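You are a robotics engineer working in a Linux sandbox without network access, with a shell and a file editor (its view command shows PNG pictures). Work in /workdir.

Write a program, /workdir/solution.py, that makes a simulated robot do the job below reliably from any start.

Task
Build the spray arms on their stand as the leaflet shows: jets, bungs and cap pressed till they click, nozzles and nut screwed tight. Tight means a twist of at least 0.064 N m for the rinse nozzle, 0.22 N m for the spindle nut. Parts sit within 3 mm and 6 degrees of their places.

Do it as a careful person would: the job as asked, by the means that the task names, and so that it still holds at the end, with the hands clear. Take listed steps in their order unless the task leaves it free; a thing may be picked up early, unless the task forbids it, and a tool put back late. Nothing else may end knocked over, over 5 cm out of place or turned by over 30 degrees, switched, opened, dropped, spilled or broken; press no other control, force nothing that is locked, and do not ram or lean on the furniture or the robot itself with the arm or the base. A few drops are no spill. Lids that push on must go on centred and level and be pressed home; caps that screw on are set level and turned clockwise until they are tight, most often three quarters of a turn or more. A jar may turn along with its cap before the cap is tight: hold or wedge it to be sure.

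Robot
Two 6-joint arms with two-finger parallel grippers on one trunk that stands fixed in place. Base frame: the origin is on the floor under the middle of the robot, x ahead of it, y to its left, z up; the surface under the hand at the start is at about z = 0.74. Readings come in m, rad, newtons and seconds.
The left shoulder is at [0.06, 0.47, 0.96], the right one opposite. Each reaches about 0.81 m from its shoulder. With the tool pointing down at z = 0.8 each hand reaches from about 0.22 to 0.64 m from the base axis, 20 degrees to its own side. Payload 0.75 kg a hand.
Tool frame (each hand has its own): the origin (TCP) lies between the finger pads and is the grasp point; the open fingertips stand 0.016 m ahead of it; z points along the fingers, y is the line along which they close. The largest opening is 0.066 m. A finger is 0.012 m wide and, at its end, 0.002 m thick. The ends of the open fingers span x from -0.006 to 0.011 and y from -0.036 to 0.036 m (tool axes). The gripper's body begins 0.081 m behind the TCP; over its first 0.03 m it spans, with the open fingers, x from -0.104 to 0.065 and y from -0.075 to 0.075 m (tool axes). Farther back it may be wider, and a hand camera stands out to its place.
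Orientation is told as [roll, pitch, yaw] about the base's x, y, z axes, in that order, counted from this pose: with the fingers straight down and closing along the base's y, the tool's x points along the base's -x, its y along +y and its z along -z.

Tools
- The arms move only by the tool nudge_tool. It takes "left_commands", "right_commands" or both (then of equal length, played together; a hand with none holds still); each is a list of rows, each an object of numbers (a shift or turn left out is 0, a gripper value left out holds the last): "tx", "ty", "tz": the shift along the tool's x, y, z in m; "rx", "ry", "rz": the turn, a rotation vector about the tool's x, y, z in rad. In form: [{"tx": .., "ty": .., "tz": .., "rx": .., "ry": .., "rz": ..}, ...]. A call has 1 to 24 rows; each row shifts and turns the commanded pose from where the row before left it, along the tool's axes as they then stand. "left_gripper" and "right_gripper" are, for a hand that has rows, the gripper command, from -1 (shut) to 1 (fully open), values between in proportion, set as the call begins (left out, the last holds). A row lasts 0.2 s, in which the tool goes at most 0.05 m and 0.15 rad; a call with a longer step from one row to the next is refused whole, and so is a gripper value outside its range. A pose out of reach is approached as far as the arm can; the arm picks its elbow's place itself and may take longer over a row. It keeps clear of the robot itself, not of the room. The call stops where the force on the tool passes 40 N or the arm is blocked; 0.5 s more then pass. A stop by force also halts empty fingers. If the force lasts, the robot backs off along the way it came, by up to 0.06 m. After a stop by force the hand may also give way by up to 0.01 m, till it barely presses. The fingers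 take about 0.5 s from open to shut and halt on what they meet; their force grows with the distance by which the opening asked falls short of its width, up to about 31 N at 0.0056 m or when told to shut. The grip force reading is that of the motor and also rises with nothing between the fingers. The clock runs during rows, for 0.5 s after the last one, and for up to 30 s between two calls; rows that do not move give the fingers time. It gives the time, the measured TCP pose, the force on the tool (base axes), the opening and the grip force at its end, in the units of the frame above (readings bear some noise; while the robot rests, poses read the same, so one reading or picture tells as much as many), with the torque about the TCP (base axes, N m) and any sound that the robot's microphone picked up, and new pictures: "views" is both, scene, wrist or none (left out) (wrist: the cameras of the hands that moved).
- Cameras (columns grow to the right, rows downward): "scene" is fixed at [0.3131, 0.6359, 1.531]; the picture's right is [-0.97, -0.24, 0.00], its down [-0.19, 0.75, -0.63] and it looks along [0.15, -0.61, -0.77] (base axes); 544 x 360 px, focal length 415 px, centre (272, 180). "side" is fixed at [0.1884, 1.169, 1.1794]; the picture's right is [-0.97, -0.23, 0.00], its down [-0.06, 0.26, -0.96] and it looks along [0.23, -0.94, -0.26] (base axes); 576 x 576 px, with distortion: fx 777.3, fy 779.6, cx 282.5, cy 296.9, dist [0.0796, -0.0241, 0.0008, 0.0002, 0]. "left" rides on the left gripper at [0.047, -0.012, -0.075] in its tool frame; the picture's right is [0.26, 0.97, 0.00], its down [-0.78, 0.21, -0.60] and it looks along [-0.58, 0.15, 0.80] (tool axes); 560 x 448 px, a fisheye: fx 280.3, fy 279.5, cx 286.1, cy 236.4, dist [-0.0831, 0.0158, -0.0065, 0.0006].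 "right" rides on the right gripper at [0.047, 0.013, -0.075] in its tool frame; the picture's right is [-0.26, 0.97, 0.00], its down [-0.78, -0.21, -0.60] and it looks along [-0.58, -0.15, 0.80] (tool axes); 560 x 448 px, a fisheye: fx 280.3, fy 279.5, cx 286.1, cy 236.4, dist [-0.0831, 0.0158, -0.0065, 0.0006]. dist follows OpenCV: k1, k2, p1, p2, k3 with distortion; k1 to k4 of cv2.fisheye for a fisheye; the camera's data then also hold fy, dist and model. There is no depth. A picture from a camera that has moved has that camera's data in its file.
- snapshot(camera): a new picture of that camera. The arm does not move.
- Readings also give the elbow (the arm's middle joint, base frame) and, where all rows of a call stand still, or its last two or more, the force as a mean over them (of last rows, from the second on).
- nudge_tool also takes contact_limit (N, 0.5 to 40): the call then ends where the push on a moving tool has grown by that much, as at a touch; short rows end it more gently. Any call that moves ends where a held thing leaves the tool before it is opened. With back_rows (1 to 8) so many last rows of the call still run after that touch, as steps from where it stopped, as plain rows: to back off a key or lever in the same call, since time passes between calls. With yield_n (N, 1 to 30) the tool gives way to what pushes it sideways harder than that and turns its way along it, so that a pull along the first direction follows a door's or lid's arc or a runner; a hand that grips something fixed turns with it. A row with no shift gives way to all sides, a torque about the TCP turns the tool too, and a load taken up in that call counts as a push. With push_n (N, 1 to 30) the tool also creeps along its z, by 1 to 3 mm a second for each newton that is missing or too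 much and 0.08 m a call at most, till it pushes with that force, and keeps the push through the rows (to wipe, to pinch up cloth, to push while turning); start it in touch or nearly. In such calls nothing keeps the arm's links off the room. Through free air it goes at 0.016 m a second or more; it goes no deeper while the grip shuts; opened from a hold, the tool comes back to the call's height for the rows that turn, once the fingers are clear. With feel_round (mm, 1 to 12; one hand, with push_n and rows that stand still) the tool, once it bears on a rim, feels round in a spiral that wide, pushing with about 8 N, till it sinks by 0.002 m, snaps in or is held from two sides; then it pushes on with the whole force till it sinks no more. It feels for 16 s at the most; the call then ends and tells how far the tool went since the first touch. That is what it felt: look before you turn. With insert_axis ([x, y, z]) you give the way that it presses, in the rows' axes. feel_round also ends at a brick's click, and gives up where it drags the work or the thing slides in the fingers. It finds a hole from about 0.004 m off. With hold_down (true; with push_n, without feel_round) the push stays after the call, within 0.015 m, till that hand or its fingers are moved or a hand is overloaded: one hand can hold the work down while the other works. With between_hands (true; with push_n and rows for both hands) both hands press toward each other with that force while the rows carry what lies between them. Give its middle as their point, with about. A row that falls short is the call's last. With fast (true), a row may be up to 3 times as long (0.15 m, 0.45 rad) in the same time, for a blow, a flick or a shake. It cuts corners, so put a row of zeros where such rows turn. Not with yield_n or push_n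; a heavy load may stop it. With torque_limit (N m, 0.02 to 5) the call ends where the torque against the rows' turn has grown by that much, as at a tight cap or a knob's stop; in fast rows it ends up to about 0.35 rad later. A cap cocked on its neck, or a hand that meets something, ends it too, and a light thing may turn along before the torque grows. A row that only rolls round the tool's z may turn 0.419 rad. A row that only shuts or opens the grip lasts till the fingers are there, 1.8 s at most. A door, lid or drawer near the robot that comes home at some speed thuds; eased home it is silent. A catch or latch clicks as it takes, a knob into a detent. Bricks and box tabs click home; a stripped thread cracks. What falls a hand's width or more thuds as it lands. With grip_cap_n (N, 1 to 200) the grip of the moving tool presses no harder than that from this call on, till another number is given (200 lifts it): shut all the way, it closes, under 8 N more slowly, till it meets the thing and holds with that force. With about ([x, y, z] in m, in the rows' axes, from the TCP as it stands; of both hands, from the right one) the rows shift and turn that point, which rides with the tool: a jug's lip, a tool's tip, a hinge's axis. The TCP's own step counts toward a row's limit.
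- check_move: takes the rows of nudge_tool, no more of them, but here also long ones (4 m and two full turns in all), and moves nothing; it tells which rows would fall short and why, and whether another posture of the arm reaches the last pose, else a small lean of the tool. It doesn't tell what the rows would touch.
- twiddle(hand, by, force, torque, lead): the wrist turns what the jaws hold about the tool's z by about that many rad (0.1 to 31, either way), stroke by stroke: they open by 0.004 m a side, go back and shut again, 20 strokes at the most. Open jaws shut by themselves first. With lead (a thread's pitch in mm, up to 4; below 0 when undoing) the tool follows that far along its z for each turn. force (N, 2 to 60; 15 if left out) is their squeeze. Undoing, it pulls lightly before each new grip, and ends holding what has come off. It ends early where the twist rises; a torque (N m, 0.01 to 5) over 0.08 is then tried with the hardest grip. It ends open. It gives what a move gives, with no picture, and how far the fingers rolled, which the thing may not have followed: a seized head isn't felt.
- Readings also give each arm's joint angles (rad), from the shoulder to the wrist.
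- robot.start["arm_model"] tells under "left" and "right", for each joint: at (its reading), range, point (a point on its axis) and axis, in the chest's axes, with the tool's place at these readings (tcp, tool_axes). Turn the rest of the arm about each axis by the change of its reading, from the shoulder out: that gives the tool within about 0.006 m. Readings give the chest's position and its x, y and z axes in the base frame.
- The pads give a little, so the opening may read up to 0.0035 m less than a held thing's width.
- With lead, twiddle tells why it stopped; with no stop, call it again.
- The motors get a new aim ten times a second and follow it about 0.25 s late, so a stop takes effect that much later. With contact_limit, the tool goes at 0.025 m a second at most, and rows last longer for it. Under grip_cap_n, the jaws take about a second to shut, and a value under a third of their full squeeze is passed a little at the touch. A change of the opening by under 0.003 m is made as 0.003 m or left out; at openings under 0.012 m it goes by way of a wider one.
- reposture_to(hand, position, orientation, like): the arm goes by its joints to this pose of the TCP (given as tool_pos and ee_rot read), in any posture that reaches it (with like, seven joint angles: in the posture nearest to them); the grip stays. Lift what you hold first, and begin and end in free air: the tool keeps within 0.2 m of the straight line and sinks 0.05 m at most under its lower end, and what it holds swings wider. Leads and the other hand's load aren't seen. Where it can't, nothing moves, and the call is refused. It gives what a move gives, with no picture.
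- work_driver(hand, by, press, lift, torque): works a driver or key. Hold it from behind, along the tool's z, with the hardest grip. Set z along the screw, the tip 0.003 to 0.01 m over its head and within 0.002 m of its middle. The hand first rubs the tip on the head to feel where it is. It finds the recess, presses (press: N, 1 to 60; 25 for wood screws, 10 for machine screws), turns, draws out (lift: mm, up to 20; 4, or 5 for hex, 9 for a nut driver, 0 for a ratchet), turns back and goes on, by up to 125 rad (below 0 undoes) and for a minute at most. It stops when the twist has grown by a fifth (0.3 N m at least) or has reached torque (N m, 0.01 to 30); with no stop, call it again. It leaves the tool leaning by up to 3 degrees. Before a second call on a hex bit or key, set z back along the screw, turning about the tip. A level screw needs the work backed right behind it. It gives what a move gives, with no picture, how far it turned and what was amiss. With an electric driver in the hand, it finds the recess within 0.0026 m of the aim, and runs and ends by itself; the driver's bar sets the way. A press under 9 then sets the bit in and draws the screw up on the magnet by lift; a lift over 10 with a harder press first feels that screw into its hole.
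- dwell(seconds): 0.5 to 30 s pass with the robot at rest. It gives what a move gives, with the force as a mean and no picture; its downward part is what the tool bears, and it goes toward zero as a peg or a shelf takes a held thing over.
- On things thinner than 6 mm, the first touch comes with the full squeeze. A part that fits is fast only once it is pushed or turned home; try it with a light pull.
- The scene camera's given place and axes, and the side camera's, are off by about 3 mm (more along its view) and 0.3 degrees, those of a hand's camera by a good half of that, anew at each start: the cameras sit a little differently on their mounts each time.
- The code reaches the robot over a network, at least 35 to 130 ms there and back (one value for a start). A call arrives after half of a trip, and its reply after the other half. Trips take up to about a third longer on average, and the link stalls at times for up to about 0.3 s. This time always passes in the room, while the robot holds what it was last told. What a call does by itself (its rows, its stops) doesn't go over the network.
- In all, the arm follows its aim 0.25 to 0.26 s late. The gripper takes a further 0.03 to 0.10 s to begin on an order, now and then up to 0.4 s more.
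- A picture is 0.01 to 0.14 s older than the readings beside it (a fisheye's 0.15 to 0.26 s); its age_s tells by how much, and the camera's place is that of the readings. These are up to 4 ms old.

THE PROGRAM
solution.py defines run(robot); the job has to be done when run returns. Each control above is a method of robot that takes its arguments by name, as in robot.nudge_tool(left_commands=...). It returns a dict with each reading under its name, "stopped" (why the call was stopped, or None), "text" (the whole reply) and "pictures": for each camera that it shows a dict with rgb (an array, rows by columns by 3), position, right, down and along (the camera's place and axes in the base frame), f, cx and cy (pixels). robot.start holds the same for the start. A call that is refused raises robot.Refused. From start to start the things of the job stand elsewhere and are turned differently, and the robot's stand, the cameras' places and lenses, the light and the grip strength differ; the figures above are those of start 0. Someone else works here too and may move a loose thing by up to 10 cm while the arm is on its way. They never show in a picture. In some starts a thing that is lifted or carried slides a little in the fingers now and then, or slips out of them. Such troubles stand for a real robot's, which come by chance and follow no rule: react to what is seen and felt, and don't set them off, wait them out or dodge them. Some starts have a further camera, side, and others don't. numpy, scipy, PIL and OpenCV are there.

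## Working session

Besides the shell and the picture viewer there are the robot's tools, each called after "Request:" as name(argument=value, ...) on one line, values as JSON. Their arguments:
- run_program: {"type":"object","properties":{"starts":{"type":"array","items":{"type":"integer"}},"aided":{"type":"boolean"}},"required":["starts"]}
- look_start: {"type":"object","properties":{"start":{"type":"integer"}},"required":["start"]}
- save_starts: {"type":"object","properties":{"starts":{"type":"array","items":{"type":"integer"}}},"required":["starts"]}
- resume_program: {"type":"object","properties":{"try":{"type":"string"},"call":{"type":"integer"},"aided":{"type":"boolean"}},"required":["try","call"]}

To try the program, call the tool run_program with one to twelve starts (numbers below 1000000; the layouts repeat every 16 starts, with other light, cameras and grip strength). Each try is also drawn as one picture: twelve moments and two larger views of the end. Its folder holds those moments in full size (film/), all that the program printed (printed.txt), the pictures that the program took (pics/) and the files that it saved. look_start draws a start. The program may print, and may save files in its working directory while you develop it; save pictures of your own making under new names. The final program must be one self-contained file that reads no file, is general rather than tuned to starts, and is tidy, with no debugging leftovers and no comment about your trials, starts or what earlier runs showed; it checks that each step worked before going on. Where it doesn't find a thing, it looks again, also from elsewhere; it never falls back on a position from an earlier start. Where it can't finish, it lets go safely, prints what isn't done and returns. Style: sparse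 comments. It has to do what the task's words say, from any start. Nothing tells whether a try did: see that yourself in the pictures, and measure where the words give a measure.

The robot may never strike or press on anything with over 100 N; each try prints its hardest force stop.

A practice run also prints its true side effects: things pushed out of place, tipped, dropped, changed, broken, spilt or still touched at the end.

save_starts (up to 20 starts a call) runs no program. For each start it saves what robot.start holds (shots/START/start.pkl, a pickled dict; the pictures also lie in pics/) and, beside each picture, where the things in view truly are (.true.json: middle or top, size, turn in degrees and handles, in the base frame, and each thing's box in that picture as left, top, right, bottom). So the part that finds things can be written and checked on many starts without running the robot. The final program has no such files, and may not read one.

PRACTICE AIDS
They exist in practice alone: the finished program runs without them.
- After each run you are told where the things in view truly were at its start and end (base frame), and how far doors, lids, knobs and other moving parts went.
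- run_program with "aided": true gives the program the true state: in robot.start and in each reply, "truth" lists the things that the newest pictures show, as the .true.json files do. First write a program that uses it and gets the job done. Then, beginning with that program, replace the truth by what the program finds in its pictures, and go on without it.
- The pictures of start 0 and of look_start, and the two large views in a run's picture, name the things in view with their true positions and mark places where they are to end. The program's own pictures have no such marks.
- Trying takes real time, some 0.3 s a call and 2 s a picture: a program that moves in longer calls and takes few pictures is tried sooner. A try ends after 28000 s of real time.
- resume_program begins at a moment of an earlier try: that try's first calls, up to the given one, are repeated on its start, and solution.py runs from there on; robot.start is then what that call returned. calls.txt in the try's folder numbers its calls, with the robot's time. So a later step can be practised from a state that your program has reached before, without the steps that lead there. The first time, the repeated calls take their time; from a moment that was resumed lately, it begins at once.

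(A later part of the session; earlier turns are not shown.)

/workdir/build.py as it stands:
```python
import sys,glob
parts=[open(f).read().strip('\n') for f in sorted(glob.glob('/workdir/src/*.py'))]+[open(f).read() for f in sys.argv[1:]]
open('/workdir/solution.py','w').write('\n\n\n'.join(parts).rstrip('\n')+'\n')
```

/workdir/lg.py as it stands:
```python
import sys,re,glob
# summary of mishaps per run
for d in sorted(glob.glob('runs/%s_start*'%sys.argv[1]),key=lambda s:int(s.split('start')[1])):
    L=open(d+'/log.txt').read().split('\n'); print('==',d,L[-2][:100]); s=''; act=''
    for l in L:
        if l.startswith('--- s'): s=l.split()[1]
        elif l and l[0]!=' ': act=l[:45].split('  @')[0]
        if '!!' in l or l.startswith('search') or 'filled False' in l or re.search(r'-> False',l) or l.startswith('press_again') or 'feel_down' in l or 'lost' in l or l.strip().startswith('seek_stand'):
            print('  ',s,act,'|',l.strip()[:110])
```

```bash
cd /workdir && mkdir -p old/v8 && cp src/* old/v8/ && python3 build.py exp/dbg.py && python3 -c "import ast;ast.parse(open('solution.py').read())"
```

```text
(no output)
```

Request:
run_program(starts=[62,63,64,67,69,70,73,75,76,79,86,92], aided=true)

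```text
start 62: the program ran to its end; ended at 1444 s after 653 calls; force stops 0; side effects: none; picture: runs/036_start62/film.png
truly, at the start (base frame, m): spindle stand middle [0.483, -0.019, 0.801], turned -10.0 degrees; wide wash arm middle [0.446, 0.288, 0.753], turned 0.0 degrees; narrow rinse arm middle [0.44, -0.387, 0.751], turned 0.0 degrees; bearing ring middle [0.44, -0.268, 0.755], turned 90.0 degrees; bearing ring middle [0.44, -0.322, 0.755], turned 90.0 degrees; spacer sleeve middle [0.5, -0.268, 0.754], turned 90.0 degrees; wash jet middle [0.371, 0.222, 0.756], turned 90.0 degrees; wash jet middle [0.37, 0.177, 0.756], turned 90.0 degrees; wash jet middle [0.403, 0.209, 0.751], turned 7.0 degrees; wash jet middle [0.42, 0.177, 0.756], turned 90.0 degrees; wash jet middle [0.336, 0.21, 0.751], turned 5.0 degrees; wash jet middle [0.47, 0.176, 0.756], turned 90.0 degrees; end bung middle [0.509, 0.236, 0.754], turned -42.0 degrees; end bung middle [0.518, 0.148, 0.754], turned 109.0 degrees; rinse nozzle middle [0.474, -0.175, 0.75], turned -53.0 degrees; rinse nozzle middle [0.33, -0.237, 0.754], turned 153.0 degrees
truly, at the end (base frame, m): spindle stand middle [0.404, -0.006, 0.801], turned -9.0 degrees; wide wash arm middle [0.404, -0.006, 0.781], turned -9.0 degrees; narrow rinse arm middle [0.403, -0.006, 0.817], turned 81.0 degrees; bearing ring middle [0.404, -0.006, 0.768], turned 132.0 degrees; bearing ring middle [0.404, -0.006, 0.828], turned 118.0 degrees; spacer sleeve middle [0.404, -0.006, 0.8], turned 51.0 degrees; wash jet middle [0.443, -0.013, 0.793], turned -28.0 degrees; wash jet middle [0.332, 0.006, 0.793], turned 2.0 degrees; wash jet middle [0.506, -0.023, 0.793], turned 50.0 degrees; wash jet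 middle [0.301, 0.011, 0.793], turned -11.0 degrees; wash jet middle [0.475, -0.018, 0.792], turned 43.0 degrees; wash jet middle [0.364, 0.0, 0.793], turned 130.0 degrees; end bung middle [0.269, 0.016, 0.792], turned 9.0 degrees; end bung middle [0.538, -0.028, 0.792], turned 130.0 degrees; rinse nozzle middle [0.423, 0.111, 0.827], turned 143.0 degrees; rinse nozzle middle [0.384, -0.122, 0.827], turned 124.0 degrees
undone [] t 1444

start 63: the program ran to its end; ended at 1768 s after 776 calls; force stops 0; side effects: none; picture: runs/036_start63/film.png
truly, at the start (base frame, m): spindle stand middle [0.611, -0.086, 0.801], turned -93.0 degrees; wide wash arm middle [0.541, 0.223, 0.753], turned 4.0 degrees; narrow rinse arm middle [0.54, -0.437, 0.751], turned 0.0 degrees; bearing ring middle [0.54, -0.318, 0.755], turned 90.0 degrees; bearing ring middle [0.54, -0.372, 0.755], turned 90.0 degrees; spacer sleeve middle [0.6, -0.318, 0.754], turned 90.0 degrees; wash jet middle [0.557, 0.187, 0.751], turned 14.0 degrees; wash jet middle [0.473, 0.107, 0.756], turned 94.0 degrees; wash jet middle [0.617, 0.179, 0.751], turned 115.0 degrees; wash jet middle [0.523, 0.11, 0.756], turned 94.0 degrees; wash jet middle [0.519, 0.304, 0.747], turned 167.0 degrees; wash jet middle [0.573, 0.113, 0.756], turned 94.0 degrees; end bung middle [0.612, 0.303, 0.751], turned -175.0 degrees; end bung middle [0.628, 0.098, 0.755], turned 59.0 degrees; rinse nozzle middle [0.422, -0.336, 0.754], turned -124.0 degrees; rinse nozzle middle [0.538, -0.251, 0.75], turned 33.0 degrees
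truly, at the end (base frame, m): spindle stand middle [0.43, -0.064, 0.801], turned -95.0 degrees; wide wash arm middle [0.43, -0.064, 0.781], turned -95.0 degrees; narrow rinse arm middle [0.431, -0.064, 0.817], turned -5.0 degrees; bearing ring middle [0.43, -0.064, 0.768], turned 85.0 degrees; bearing ring middle [0.43, -0.064, 0.828], turned 114.0 degrees; spacer sleeve middle [0.43, -0.064, 0.8], turned 44.0 degrees; wash jet middle [0.424, -0.135, 0.793], turned -106.0 degrees; wash jet middle [0.439, 0.04, 0.793], turned 118.0 degrees; wash jet middle [0.421, -0.167, 0.793], turned -67.0 degrees; wash jet middle [0.437, 0.008, 0.793], turned 18.0 degrees; wash jet middle [0.427, -0.103, 0.793], turned -29.0 degrees; wash jet middle [0.434, -0.024, 0.793], turned 48.0 degrees; end bung middle [0.419, -0.199, 0.792], turned 95.0 degrees; end bung middle [0.442, 0.072, 0.792], turned 95.0 degrees; rinse nozzle middle [0.373, -0.059, 0.827], turned -19.0 degrees; rinse nozzle middle [0.489, -0.069, 0.827], turned -12.0 degrees
undone [] t 1768

start 64: the program ran to its end; ended at 1497 s after 669 calls; force stops 0; side effects: none; picture: runs/036_start64/film.png
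truly, at the start (base frame, m): spindle stand middle [0.46, -0.044, 0.801], turned -90.0 degrees; wide wash arm middle [0.446, 0.291, 0.753], turned 0.0 degrees; narrow rinse arm middle [0.44, -0.387, 0.751], turned 0.0 degrees; bearing ring middle [0.44, -0.268, 0.755], turned 90.0 degrees; bearing ring middle [0.44, -0.322, 0.755], turned 90.0 degrees; spacer sleeve middle [0.366, -0.335, 0.754], turned 13.0 degrees; wash jet middle [0.333, 0.218, 0.751], turned -66.0 degrees; wash jet middle [0.371, 0.179, 0.756], turned 90.0 degrees; wash jet middle [0.4, 0.249, 0.751], turned -153.0 degrees; wash jet middle [0.421, 0.179, 0.756], turned 90.0 degrees; wash jet middle [0.45, 0.224, 0.751], turned -123.0 degrees; wash jet middle [0.471, 0.18, 0.756], turned 90.0 degrees; end bung middle [0.508, 0.24, 0.754], turned -103.0 degrees; end bung middle [0.524, 0.112, 0.75], turned 56.0 degrees; rinse nozzle middle [0.284, -0.188, 0.75], turned 81.0 degrees; rinse nozzle middle [0.385, -0.449, 0.749], turned -178.0 degrees
truly, at the end (base frame, m): spindle stand middle [0.406, -0.016, 0.801], turned -114.0 degrees; wide wash arm middle [0.405, -0.016, 0.781], turned 66.0 degrees; narrow rinse arm middle [0.406, -0.016, 0.817], turned -24.0 degrees; bearing ring middle [0.405, -0.016, 0.768], turned 127.0 degrees; bearing ring middle [0.405, -0.016, 0.828], turned 159.0 degrees; spacer sleeve middle [0.405, -0.015, 0.8], turned -32.0 degrees; wash jet middle [0.376, -0.081, 0.793], turned -169.0 degrees; wash jet middle [0.421, 0.021, 0.793], turned 6.0 degrees; wash jet middle [0.389, -0.052, 0.793], turned -175.0 degrees; wash jet middle [0.434, 0.05, 0.793], turned 158.0 degrees; wash jet middle [0.447, 0.08, 0.793], turned 94.0 degrees; wash jet middle [0.363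, -0.111, 0.793], turned 117.0 degrees; end bung middle [0.46, 0.109, 0.792], turned 163.0 degrees; end bung middle [0.351, -0.14, 0.792], turned 83.0 degrees; rinse nozzle middle [0.353, 0.008, 0.827], turned 137.0 degrees; rinse nozzle middle [0.513, -0.064, 0.827], turned 54.0 degrees
undone [] t 1497

start 67: the program ran to its end; ended at 1372 s after 603 calls; force stops 0; side effects: none; picture: runs/036_start67/film.png
truly, at the start (base frame, m): spindle stand middle [0.492, -0.065, 0.801], turned 6.0 degrees; wide wash arm middle [0.435, 0.283, 0.753], turned -3.0 degrees; narrow rinse arm middle [0.44, -0.387, 0.751], turned 0.0 degrees; bearing ring middle [0.44, -0.268, 0.755], turned 90.0 degrees; bearing ring middle [0.44, -0.322, 0.755], turned 90.0 degrees; spacer sleeve middle [0.5, -0.268, 0.754], turned 90.0 degrees; wash jet middle [0.374, 0.326, 0.753], turned -70.0 degrees; wash jet middle [0.354, 0.175, 0.756], turned 87.0 degrees; wash jet middle [0.474, 0.362, 0.747], turned 8.0 degrees; wash jet middle [0.403, 0.172, 0.756], turned 87.0 degrees; wash jet middle [0.456, 0.214, 0.756], turned 87.0 degrees; wash jet middle [0.453, 0.169, 0.756], turned 87.0 degrees; end bung middle [0.511, 0.211, 0.756], turned 87.0 degrees; end bung middle [0.588, 0.091, 0.75], turned 110.0 degrees; rinse nozzle middle [0.38, -0.214, 0.75], turned -160.0 degrees; rinse nozzle middle [0.417, -0.423, 0.754], turned 136.0 degrees
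truly, at the end (base frame, m): spindle stand middle [0.387, -0.032, 0.801], turned -5.0 degrees; wide wash arm middle [0.387, -0.033, 0.781], turned 175.0 degrees; narrow rinse arm middle [0.387, -0.033, 0.817], turned 84.0 degrees; bearing ring middle [0.387, -0.033, 0.768], turned 136.0 degrees; bearing ring middle [0.387, -0.033, 0.828], turned 116.0 degrees; spacer sleeve middle [0.387, -0.033, 0.8], turned 42.0 degrees; wash jet middle [0.491, -0.043, 0.793], turned 74.0 degrees; wash jet middle [0.315, -0.026, 0.793], turned 134.0 degrees; wash jet middle [0.427, -0.037, 0.793], turned -99.0 degrees; wash jet middle [0.284, -0.023, 0.793], turned 133.0 degrees; wash jet middle [0.347, -0.029, 0.793], turned 111.0 degrees; wash jet middle [0.459, -0.04, 0.793], turned 41.0 degrees; end bung middle [0.252, -0.02, 0.792], turned 122.0 degrees; end bung middle [0.523, -0.046, 0.792], turned 95.0 degrees; rinse nozzle middle [0.381, -0.09, 0.827], turned -116.0 degrees; rinse nozzle middle [0.375, -0.15, 0.827], turned 101.0 degrees
undone [] t 1372

start 69: the program ran to its end; ended at 1530 s after 668 calls; force stops 0; side effects: none; picture: runs/036_start69/film.png
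truly, at the start (base frame, m): spindle stand middle [0.485, 0.006, 0.801], turned 175.0 degrees; wide wash arm middle [0.431, 0.313, 0.753], turned 4.0 degrees; narrow rinse arm middle [0.44, -0.337, 0.751], turned 0.0 degrees; bearing ring middle [0.44, -0.218, 0.755], turned 90.0 degrees; bearing ring middle [0.44, -0.272, 0.755], turned 90.0 degrees; spacer sleeve middle [0.321, -0.194, 0.754], turned -111.0 degrees; wash jet middle [0.362, 0.266, 0.751], turned -24.0 degrees; wash jet middle [0.365, 0.195, 0.756], turned 94.0 degrees; wash jet middle [0.421, 0.396, 0.747], turned 11.0 degrees; wash jet middle [0.415, 0.199, 0.756], turned 94.0 degrees; wash jet middle [0.429, 0.248, 0.751], turned 46.0 degrees; wash jet middle [0.465, 0.203, 0.756], turned 94.0 degrees; end bung middle [0.516, 0.252, 0.756], turned 94.0 degrees; end bung middle [0.52, 0.207, 0.756], turned 94.0 degrees; rinse nozzle middle [0.476, -0.159, 0.749], turned 0.0 degrees; rinse nozzle middle [0.369, -0.155, 0.749], turned -1.0 degrees
truly, at the end (base frame, m): spindle stand middle [0.404, 0.01, 0.801], turned 177.0 degrees; wide wash arm middle [0.404, 0.01, 0.781], turned -3.0 degrees; narrow rinse arm middle [0.404, 0.01, 0.817], turned 87.0 degrees; bearing ring middle [0.405, 0.01, 0.768], turned 128.0 degrees; bearing ring middle [0.404, 0.009, 0.828], turned 118.0 degrees; spacer sleeve middle [0.405, 0.009, 0.8], turned -25.0 degrees; wash jet middle [0.508, 0.004, 0.793], turned 31.0 degrees; wash jet middle [0.365, 0.012, 0.793], turned 152.0 degrees; wash jet middle [0.476, 0.006, 0.793], turned -92.0 degrees; wash jet middle [0.333, 0.014, 0.793], turned 142.0 degrees; wash jet middle [0.444, 0.008, 0.793], turned 133.0 degrees; wash jet middle [0.301, 0.016, 0.793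], turned -9.0 degrees; end bung middle [0.269, 0.018, 0.792], turned 131.0 degrees; end bung middle [0.54, 0.002, 0.792], turned 124.0 degrees; rinse nozzle middle [0.412, 0.128, 0.827], turned -142.0 degrees; rinse nozzle middle [0.408, 0.068, 0.827], turned 54.0 degrees
undone [] t 1530

start 70: the program ran to its end; ended at 1750 s after 745 calls; force stops 0; side effects: none; picture: runs/036_start70/film.png
truly, at the start (base frame, m): spindle stand middle [0.503, -0.014, 0.801], turned -62.0 degrees; wide wash arm middle [0.49, 0.332, 0.753], turned 0.0 degrees; narrow rinse arm middle [0.49, -0.337, 0.751], turned 0.0 degrees; bearing ring middle [0.49, -0.218, 0.755], turned 90.0 degrees; bearing ring middle [0.49, -0.272, 0.755], turned 90.0 degrees; spacer sleeve middle [0.55, -0.218, 0.754], turned 90.0 degrees; wash jet middle [0.483, 0.4, 0.747], turned 83.0 degrees; wash jet middle [0.415, 0.22, 0.756], turned 90.0 degrees; wash jet middle [0.377, 0.246, 0.751], turned -37.0 degrees; wash jet middle [0.465, 0.22, 0.756], turned 90.0 degrees; wash jet middle [0.461, 0.405, 0.747], turned -148.0 degrees; wash jet middle [0.515, 0.22, 0.756], turned 90.0 degrees; end bung middle [0.511, 0.413, 0.751], turned -6.0 degrees; end bung middle [0.582, 0.163, 0.75], turned 172.0 degrees; rinse nozzle middle [0.39, -0.22, 0.756], turned 90.0 degrees; rinse nozzle middle [0.561, -0.395, 0.75], turned 130.0 degrees
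truly, at the end (base frame, m): spindle stand middle [0.395, 0.013, 0.801], turned -84.0 degrees; wide wash arm middle [0.395, 0.013, 0.781], turned -84.0 degrees; narrow rinse arm middle [0.395, 0.013, 0.817], turned -174.0 degrees; bearing ring middle [0.395, 0.013, 0.768], turned 127.0 degrees; bearing ring middle [0.395, 0.013, 0.828], turned 65.0 degrees; spacer sleeve middle [0.395, 0.013, 0.8], turned 171.0 degrees; wash jet middle [0.399, -0.027, 0.793], turned -63.0 degrees; wash jet middle [0.384, 0.116, 0.793], turned 5.0 degrees; wash jet middle [0.402, -0.059, 0.793], turned 85.0 degrees; wash jet middle [0.387, 0.085, 0.793], turned -5.0 degrees; wash jet middle [0.406, -0.09, 0.793], turned 176.0 degrees; wash jet middle [0.391, 0.053, 0.793], turned 26.0 degrees; end bung middle [0.409, -0.122, 0.792], turned 115.0 degrees; end bung middle [0.38, 0.148, 0.792], turned 109.0 degrees; rinse nozzle middle [0.277, 0.0, 0.827], turned 36.0 degrees; rinse nozzle middle [0.452, 0.02, 0.827], turned 66.0 degrees
undone [] t 1750

start 73: the program ran to its end; ended at 1585 s after 704 calls; force stops 0; side effects: none; picture: runs/036_start73/film.png
truly, at the start (base frame, m): spindle stand middle [0.493, -0.006, 0.801], turned 9.0 degrees; wide wash arm middle [0.44, 0.332, 0.753], turned 0.0 degrees; narrow rinse arm middle [0.434, -0.34, 0.751], turned -1.0 degrees; bearing ring middle [0.435, -0.221, 0.755], turned 89.0 degrees; bearing ring middle [0.435, -0.275, 0.755], turned 89.0 degrees; spacer sleeve middle [0.504, -0.165, 0.75], turned -171.0 degrees; wash jet middle [0.467, 0.394, 0.747], turned 14.0 degrees; wash jet middle [0.365, 0.22, 0.756], turned 90.0 degrees; wash jet middle [0.415, 0.265, 0.756], turned 90.0 degrees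; wash jet middle [0.415, 0.22, 0.756], turned 90.0 degrees; wash jet middle [0.463, 0.292, 0.751], turned 8.0 degrees; wash jet middle [0.465, 0.22, 0.756], turned 90.0 degrees; end bung middle [0.52, 0.265, 0.756], turned 90.0 degrees; end bung middle [0.527, 0.193, 0.754], turned -164.0 degrees; rinse nozzle middle [0.401, -0.42, 0.75], turned 157.0 degrees; rinse nozzle middle [0.395, -0.161, 0.75], turned -148.0 degrees
truly, at the end (base frame, m): spindle stand middle [0.405, 0.005, 0.801], turned 2.0 degrees; wide wash arm middle [0.405, 0.004, 0.781], turned -179.0 degrees; narrow rinse arm middle [0.404, 0.005, 0.817], turned 91.0 degrees; bearing ring middle [0.404, 0.005, 0.768], turned 120.0 degrees; bearing ring middle [0.405, 0.005, 0.828], turned 130.0 degrees; spacer sleeve middle [0.405, 0.004, 0.8], turned 150.0 degrees; wash jet middle [0.445, 0.005, 0.793], turned 70.0 degrees; wash jet middle [0.301, 0.002, 0.793], turned -11.0 degrees; wash jet middle [0.333, 0.003, 0.793], turned -19.0 degrees; wash jet middle [0.365, 0.003, 0.793], turned 132.0 degrees; wash jet middle [0.509, 0.007, 0.793], turned 84.0 degrees; wash jet middle [0.477, 0.006, 0.793], turned 71.0 degrees; end bung middle [0.269, 0.001, 0.792], turned 131.0 degrees; end bung middle [0.541, 0.008, 0.792], turned -144.0 degrees; rinse nozzle middle [0.403, 0.063, 0.827], turned 35.0 degrees; rinse nozzle middle [0.406, -0.053, 0.827], turned -86.0 degrees
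undone [] t 1585

start 75: the program ran to its end; ended at 1715 s after 755 calls; force stops 0; side effects: none; picture: runs/036_start75/film.png
truly, at the start (base frame, m): spindle stand middle [0.502, -0.026, 0.801], turned -86.0 degrees; wide wash arm middle [0.447, 0.284, 0.753], turned 4.0 degrees; narrow rinse arm middle [0.44, -0.387, 0.751], turned 0.0 degrees; bearing ring middle [0.44, -0.268, 0.755], turned 90.0 degrees; bearing ring middle [0.44, -0.322, 0.755], turned 90.0 degrees; spacer sleeve middle [0.49, -0.274, 0.754], turned 140.0 degrees; wash jet middle [0.34, 0.218, 0.751], turned -70.0 degrees; wash jet middle [0.381, 0.167, 0.756], turned 94.0 degrees; wash jet middle [0.449, 0.211, 0.751], turned -28.0 degrees; wash jet middle [0.43, 0.171, 0.756], turned 94.0 degrees; wash jet middle [0.436, 0.366, 0.747], turned 15.0 degrees; wash jet middle [0.48, 0.174, 0.756], turned 94.0 degrees; end bung middle [0.509, 0.23, 0.754], turned 4.0 degrees; end bung middle [0.529, 0.108, 0.751], turned 172.0 degrees; rinse nozzle middle [0.5, -0.199, 0.75], turned -44.0 degrees; rinse nozzle middle [0.351, -0.25, 0.754], turned -87.0 degrees
truly, at the end (base frame, m): spindle stand middle [0.373, -0.017, 0.801], turned -102.0 degrees; wide wash arm middle [0.373, -0.017, 0.781], turned -102.0 degrees; narrow rinse arm middle [0.373, -0.017, 0.817], turned -12.0 degrees; bearing ring middle [0.373, -0.018, 0.768], turned 139.0 degrees; bearing ring middle [0.373, -0.018, 0.828], turned 68.0 degrees; spacer sleeve middle [0.373, -0.017, 0.8], turned 88.0 degrees; wash jet middle [0.359, -0.087, 0.793], turned -153.0 degrees; wash jet middle [0.394, 0.085, 0.793], turned 22.0 degrees; wash jet middle [0.352, -0.119, 0.793], turned -58.0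 degrees; wash jet middle [0.381, 0.022, 0.793], turned 32.0 degrees; wash jet middle [0.365, -0.056, 0.793], turned 9.0 degrees; wash jet middle [0.388, 0.054, 0.793], turned 1.0 degrees; end bung middle [0.401, 0.116, 0.792], turned -98.0 degrees; end bung middle [0.346, -0.15, 0.792], turned -88.0 degrees; rinse nozzle middle [0.488, -0.042, 0.827], turned -77.0 degrees; rinse nozzle middle [0.316, -0.005, 0.827], turned -19.0 degrees
undone [] t 1715

start 76: the program ran to its end; ended at 1702 s after 790 calls; force stops 0; side effects: none; picture: runs/036_start76/film.png
truly, at the start (base frame, m): spindle stand middle [0.543, -0.031, 0.801], turned -90.0 degrees; wide wash arm middle [0.49, 0.282, 0.753], turned 0.0 degrees; narrow rinse arm middle [0.485, -0.395, 0.751], turned 2.0 degrees; bearing ring middle [0.481, -0.276, 0.755], turned 92.0 degrees; bearing ring middle [0.483, -0.33, 0.755], turned 92.0 degrees; spacer sleeve middle [0.545, -0.185, 0.75], turned -85.0 degrees; wash jet middle [0.44, 0.342, 0.747], turned 41.0 degrees; wash jet middle [0.415, 0.17, 0.756], turned 90.0 degrees; wash jet middle [0.445, 0.206, 0.751], turned -97.0 degrees; wash jet middle [0.465, 0.17, 0.756], turned 90.0 degrees; wash jet middle [0.528, 0.244, 0.751], turned -5.0 degrees; wash jet middle [0.515, 0.17, 0.756], turned 90.0 degrees; end bung middle [0.581, 0.246, 0.755], turned 159.0 degrees; end bung middle [0.572, 0.116, 0.75], turned -17.0 degrees; rinse nozzle middle [0.475, -0.195, 0.75], turned -157.0 degrees; rinse nozzle middle [0.532, -0.245, 0.754], turned -121.0 degrees
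truly, at the end (base frame, m): spindle stand middle [0.404, -0.008, 0.801], turned -99.0 degrees; wide wash arm middle [0.403, -0.007, 0.781], turned -99.0 degrees; narrow rinse arm middle [0.404, -0.007, 0.817], turned -9.0 degrees; bearing ring middle [0.403, -0.008, 0.768], turned 143.0 degrees; bearing ring middle [0.404, -0.007, 0.828], turned 167.0 degrees; spacer sleeve middle [0.404, -0.007, 0.8], turned 19.0 degrees; wash jet middle [0.387, -0.11, 0.793], turned 160.0 degrees; wash jet middle [0.415, 0.064, 0.793], turned 34.0 degrees; wash jet middle [0.392, -0.078, 0.793], turned -178.0 degrees; wash jet middle [0.42, 0.095, 0.793], turned 160.0 degrees; wash jet middle [0.41, 0.032, 0.793], turned 70.0 degrees; wash jet middle [0.397, -0.047, 0.793], turned 49.0 degrees; end bung middle [0.382, -0.142, 0.792], turned 27.0 degrees; end bung middle [0.425, 0.127, 0.792], turned -56.0 degrees; rinse nozzle middle [0.462, -0.017, 0.827], turned 164.0 degrees; rinse nozzle middle [0.521, -0.027, 0.827], turned -80.0 degrees
undone [] t 1702

start 79: the program ran to its end; ended at 1941 s after 844 calls; force stops 0; side effects: none; picture: runs/036_start79/film.png
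truly, at the start (base frame, m): spindle stand middle [0.611, -0.085, 0.801], turned -93.0 degrees; wide wash arm middle [0.54, 0.224, 0.753], turned 4.0 degrees; narrow rinse arm middle [0.54, -0.437, 0.751], turned 0.0 degrees; bearing ring middle [0.54, -0.318, 0.755], turned 90.0 degrees; bearing ring middle [0.54, -0.372, 0.755], turned 90.0 degrees; spacer sleeve middle [0.6, -0.318, 0.754], turned 90.0 degrees; wash jet middle [0.557, 0.187, 0.751], turned 14.0 degrees; wash jet middle [0.473, 0.107, 0.756], turned 94.0 degrees; wash jet middle [0.617, 0.18, 0.751], turned 115.0 degrees; wash jet middle [0.523, 0.11, 0.756], turned 94.0 degrees; wash jet middle [0.519, 0.304, 0.747], turned 167.0 degrees; wash jet middle [0.573, 0.114, 0.756], turned 94.0 degrees; end bung middle [0.612, 0.304, 0.751], turned -175.0 degrees; end bung middle [0.628, 0.098, 0.755], turned 60.0 degrees; rinse nozzle middle [0.422, -0.336, 0.754], turned -124.0 degrees; rinse nozzle middle [0.538, -0.251, 0.75], turned 33.0 degrees
truly, at the end (base frame, m): spindle stand middle [0.427, -0.064, 0.801], turned -93.0 degrees; wide wash arm middle [0.427, -0.064, 0.781], turned -93.0 degrees; narrow rinse arm middle [0.427, -0.064, 0.817], turned -4.0 degrees; bearing ring middle [0.427, -0.064, 0.768], turned 85.0 degrees; bearing ring middle [0.428, -0.064, 0.828], turned 166.0 degrees; spacer sleeve middle [0.428, -0.064, 0.8], turned 47.0 degrees; wash jet middle [0.421, -0.168, 0.793], turned -109.0 degrees; wash jet middle [0.433, 0.04, 0.793], turned 130.0 degrees; wash jet middle [0.423, -0.136, 0.793], turned -63.0 degrees; wash jet middle [0.431, 0.008, 0.793], turned 37.0 degrees; wash jet middle [0.425, -0.104, 0.792], turned -24.0 degrees; wash jet middle [0.429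, -0.024, 0.793], turned 39.0 degrees; end bung middle [0.419, -0.199, 0.792], turned -112.0 degrees; end bung middle [0.435, 0.072, 0.792], turned -148.0 degrees; rinse nozzle middle [0.369, -0.06, 0.827], turned -15.0 degrees; rinse nozzle middle [0.31, -0.056, 0.827], turned -2.0 degrees
undone [] t 1940

start 86: the program ran to its end; ended at 1789 s after 771 calls; force stops 0; side effects: none; picture: runs/036_start86/film.png
truly, at the start (base frame, m): spindle stand middle [0.503, -0.014, 0.801], turned -62.0 degrees; wide wash arm middle [0.49, 0.332, 0.753], turned 0.0 degrees; narrow rinse arm middle [0.49, -0.337, 0.751], turned 0.0 degrees; bearing ring middle [0.49, -0.218, 0.755], turned 90.0 degrees; bearing ring middle [0.49, -0.272, 0.755], turned 90.0 degrees; spacer sleeve middle [0.55, -0.218, 0.754], turned 90.0 degrees; wash jet middle [0.483, 0.4, 0.747], turned 83.0 degrees; wash jet middle [0.415, 0.22, 0.756], turned 90.0 degrees; wash jet middle [0.377, 0.246, 0.751], turned -37.0 degrees; wash jet middle [0.465, 0.22, 0.756], turned 90.0 degrees; wash jet middle [0.461, 0.405, 0.747], turned -148.0 degrees; wash jet middle [0.515, 0.22, 0.756], turned 90.0 degrees; end bung middle [0.511, 0.413, 0.751], turned -6.0 degrees; end bung middle [0.582, 0.163, 0.75], turned 172.0 degrees; rinse nozzle middle [0.39, -0.22, 0.756], turned 90.0 degrees; rinse nozzle middle [0.561, -0.395, 0.75], turned 130.0 degrees
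truly, at the end (base frame, m): spindle stand middle [0.396, 0.012, 0.801], turned -83.0 degrees; wide wash arm middle [0.396, 0.012, 0.781], turned -83.0 degrees; narrow rinse arm middle [0.396, 0.012, 0.817], turned 6.0 degrees; bearing ring middle [0.395, 0.012, 0.768], turned 128.0 degrees; bearing ring middle [0.396, 0.011, 0.828], turned 23.0 degrees; spacer sleeve middle [0.396, 0.011, 0.8], turned 76.0 degrees; wash jet middle [0.408, -0.091, 0.793], turned -93.0 degrees; wash jet middle [0.388, 0.084, 0.793], turned -5.0 degrees; wash jet middle [0.401, -0.027, 0.793], turned -132.0 degrees; wash jet middle [0.384, 0.116, 0.793], turned 17.0 degrees; wash jet middle [0.405, -0.059, 0.793], turned -8.0 degrees; wash jet middle [0.392, 0.052, 0.793], turned 27.0 degrees; end bung middle [0.412, -0.123, 0.792], turned 82.0 degrees; end bung middle [0.381, 0.147, 0.792], turned 100.0 degrees; rinse nozzle middle [0.338, 0.006, 0.827], turned 35.0 degrees; rinse nozzle middle [0.454, 0.019, 0.827], turned 66.0 degrees
undone [] t 1789

start 92: the program ran to its end; ended at 1651 s after 772 calls; force stops 0; side effects: none; picture: runs/036_start92/film.png
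truly, at the start (base frame, m): spindle stand middle [0.543, -0.031, 0.801], turned -90.0 degrees; wide wash arm middle [0.49, 0.282, 0.753], turned 0.0 degrees; narrow rinse arm middle [0.485, -0.395, 0.751], turned 2.0 degrees; bearing ring middle [0.481, -0.276, 0.755], turned 92.0 degrees; bearing ring middle [0.483, -0.33, 0.755], turned 92.0 degrees; spacer sleeve middle [0.545, -0.185, 0.75], turned -85.0 degrees; wash jet middle [0.441, 0.342, 0.747], turned 41.0 degrees; wash jet middle [0.415, 0.17, 0.756], turned 90.0 degrees; wash jet middle [0.445, 0.206, 0.751], turned -97.0 degrees; wash jet middle [0.465, 0.17, 0.756], turned 90.0 degrees; wash jet middle [0.528, 0.244, 0.751], turned -5.0 degrees; wash jet middle [0.515, 0.17, 0.756], turned 90.0 degrees; end bung middle [0.581, 0.246, 0.755], turned 159.0 degrees; end bung middle [0.572, 0.116, 0.75], turned -18.0 degrees; rinse nozzle middle [0.475, -0.196, 0.75], turned -157.0 degrees; rinse nozzle middle [0.532, -0.245, 0.754], turned -121.0 degrees
truly, at the end (base frame, m): spindle stand middle [0.392, -0.015, 0.801], turned -100.0 degrees; wide wash arm middle [0.391, -0.015, 0.781], turned -100.0 degrees; narrow rinse arm middle [0.392, -0.015, 0.817], turned -10.0 degrees; bearing ring middle [0.391, -0.016, 0.768], turned 142.0 degrees; bearing ring middle [0.392, -0.015, 0.828], turned 172.0 degrees; spacer sleeve middle [0.391, -0.016, 0.8], turned -133.0 degrees; wash jet middle [0.373, -0.117, 0.793], turned 158.0 degrees; wash jet middle [0.409, 0.087, 0.793], turned 20.0 degrees; wash jet middle [0.379, -0.086, 0.793], turned 162.0 degrees; wash jet middle [0.404, 0.056, 0.793], turned 150.0 degrees; wash jet middle [0.398, 0.024, 0.793], turned 69.0 degrees; wash jet middle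 [0.384, -0.054, 0.793], turned 20.0 degrees; end bung middle [0.368, -0.149, 0.792], turned 12.0 degrees; end bung middle [0.415, 0.119, 0.792], turned -58.0 degrees; rinse nozzle middle [0.508, -0.036, 0.827], turned 154.0 degrees; rinse nozzle middle [0.335, -0.005, 0.827], turned 33.0 degrees
undone [] t 1651
```

```bash
cd /workdir && python3 lg.py 036 | grep -v 'press_again goal bung'; cat tw2.py | head -30; python3 tw2.py 036 nut 6 | cut -c1-200 | head -40
```

```text
== runs/036_start62 END [] 1444.4
== runs/036_start63 END [] 1767.8
   s012 press_again goal jet x-72 z10 | press_again goal jet x-72 z10  @199 526s
   s013 pick L jet(622,175,750 t90 h-154 tr1) 72 | -> False [624,177,797 y-64 t20] cost 1.8
== runs/036_start64 END [] 1497.2
   s028 place R goal cap x0 z111 | !! Trouble the cap is not in the fingers as it should be
== runs/036_start67 END [] 1371.6
== runs/036_start69 END [] 1529.9
   s019 pick R spacer(321,-194,752 t0 h0 tr1) 1 | !! Trouble the right arm fell short: stopped in row 5 (right hand): the held thing left the tool; the commande
== runs/036_start70 END [] 1750.2
   s008 pick L jet(376,246,751 t90 h99 tr1) 10 | -> False [375,263,794 y-261 t-40] cost 1.3
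   s016 search  | search   @193 530s
== runs/036_start73 END [] 1585.3
   s009 pick L jet(475,282,752 t90 h-136 tr1) 64 | !! Trouble something is in the left hand's way
   s021 pick R spacer(509,-175,749 t0 h-0 tr1) 1 | -> False [509,-172,796 y80 t5] cost 0.1
== runs/036_start75 END [] 1715.2
   s012 place L goal jet x104 z10 | !! Trouble the left arm fell short: stopped in row 7 (left hand): the held thing left the tool; the commanded 
   s013 inspect jet(390,261,752 t92 h90 tr0) | -> [spacer(482,-272,752 t0 h0 tr1)] lost
   s014 search  | search   @204 524s
   s014 examine R goal jet x104 z10 | => filled False done False proud 0.0 []
== runs/036_start76 END [] 1701.9
   s012 pick L jet(434,344,747 t90 h155 tr1) 73 | !! Trouble the jet is not in the fingers as it should be
   s017 pick L bung(574,248,754 t90 h69 tr1) 9 | -> False [582,265,797 y69 t-45] cost 2.1
   s023 place R goal spacer x0 z50 | feel_down   @317 784s
   s033 place R goal ring x0 z84 | feel_down   @681 1469s
== runs/036_start79 END [] 1940.5
   s012 press_again goal jet x-104 z10 | press_again goal jet x-104 z10  @204 531s
   s016 press_again goal jet x-72 z10 | press_again goal jet x-72 z10  @250 642s
   s017 pick L bung(632,92,753 t8 h0 tr1) 65 | -> False [627,97,801 y-230 t-29] cost 1.1
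   s029 inspect nozzle(238,-484,750 t90 h-2 tr0) | -> [ring(538,-377,754 t0 h-0 tr1)] lost
   s036 search  | search   @579 1371s
   s040 place R goal nut x0 z92 | -> False [-1.7  1.  39.7] [434,-75,888 y-53 t-30] w32.8 g33 F[ 0. -0. -2.]
== runs/036_start86 END [] 1789.3
   s012 pick L jet(461,405,746 t90 h-58 tr1) 18 | -> False [466,398,793 y-58 t0] cost 0.2
   s019 place L goal bung x136 z10 | !! Trouble something is in the left hand's way
   s033 place R goal ring x0 z84 | feel_down   @656 1520s
== runs/036_start92 END [] 1650.7
   s001 survey  | seek_stand [] 6  @4 7s
   s012 pick L jet(433,344,747 t90 h154 tr1) 73 | !! Trouble the jet is not in the fingers as it should be
   s024 place R goal nozzle x58 z6 | -> False [-0.6  1.8 17.2] [349,0,858 y-19 t0] w17.5 g31 F[ 2.  2. -4.]
import glob,sys,re
kind=sys.argv[2]; last=int(sys.argv[3])
for f in sorted(glob.glob('runs/%s_start*/log.txt'%sys.argv[1])):
    on=False; blocks=[]
    for l in open(f):
        s=l.strip()
        if s.startswith('screw goal '+kind): on=True; blocks.append([s.split()[3],[]]); continue
        if s.startswith('---'): on=False
        if not on: continue
        b=blocks[-1][1]
        if s.startswith('-> ['): blocks[-1][0]+=s[3:]
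        elif s.startswith('grip') and int(re.search(r' g(-?\d+)',s).group(1))>8: b.append('g'+re.search(r' g(-?\d+)',s).group(1)+':')
        elif s.startswith('twist'):
            v=[float(x) for x in s[s.rindex('[')+1:-1].split()]; off=(v[0]**2+v[1]**2)**.5
            b[-1]+=' %.0f'%(100*float(s.split()[1]))+('!%d'%off if off>3.5 else '')
        elif 'left the tool' in s and s.startswith('heard'): b[-1]+=' OFF'
        elif s.startswith('!!'): b.append('TROUBLE')
        elif s.startswith('=>'): b.append('=>'+s.split()[4][0]+s.split()[6])
    for n,b in blocks[:4]: print(f[14:-8],n,len(b),' | '.join(b[-last:]))
62 x0[R,0.0873,2.62,-0.698] 13 g27: 1 5 9 | g28: 2 3 6 | g28: 0 9 6 | g27: 1 -0 3 | g27: 3 22 54 | =>T0.0
63 x0[R,0,3.67,-2.09] 10 g32: 9 4 10 2 | g32: 5 -3 1 2 | g32: -1 -1 6 | g32: 47 | g33: 57 | =>T0.0
64 x0[R,0,3.84,-1.92] 9 g32: 4 13 -1 9 | g32: 2 4 -2 0 | g32: 6 5 10 7 | g33: 10 9 23 | g32: 59 | =>T0.0
67 x0[R,0,3.67,-1.92] 10 g29: 2 7 9 4 | g29: 8 3 12 7 | g28: 8 3 2 | g29: 36 | g28: 31 59!4 | =>T0.0
69 x0[L,0,8.2,2.44] 9 g32: 4 6 2 11 | g32: 7 9 4 2 | g32: 3 5 6 5 | g32: -4 1 6 | g32: 55 | =>T0.0
70 x0[L,0,8.2,2.44] 9 g26: 10 2 14 6 | g26: 6 11 5 12 | g33: 7 -1 -3 1 | g27: 2 6 9 | g33: 61 | =>T0.0
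73 x0[R,0.0873,2.27,-0.524] 15 g32: 5 3 | g33: -4 -0 | g27: -2 4 | g33: 0 3 | g33: 4 30 66 | =>T0.0
75 x0[R,0,3.84,-1.92] 10 g26: 10 4 15 5 | g32: 13 8 6 5 | g32: -2 -0 16 | g31: 28 18!5 | g32: 85 | =>T0.0
76 x0[R,0,3.84,-1.92] 9 g33: 9 5 4 4 | g32: 8 3 1 6 | g33: 8 9 8 11 | g32: 11 8 7 | g33: 57 | =>T0.0
79 x0[R,0,3.67,-2.09] 9 g27: 1 2 8 6 | g26: 2 4 6 1 | g26: 3 5 4 -2 | g26: 10 -2 12 | g32: 48 | =>T0.0
86 x0[L,0,8.2,2.44] 9 g26: 0 6 2 6 | g26: 9 3 6 -2 | g33: 0 8 5 11 | g27: 5 6 14 | g32: 60 | =>T0.0
92 x0[R,0,3.84,-1.92] 9 g33: 3 8 11 7 | g33: 9 4 10 7 | g32: 5 1 7 1 | g33: -2 7 3 | g33: 67 | =>T0.0
```

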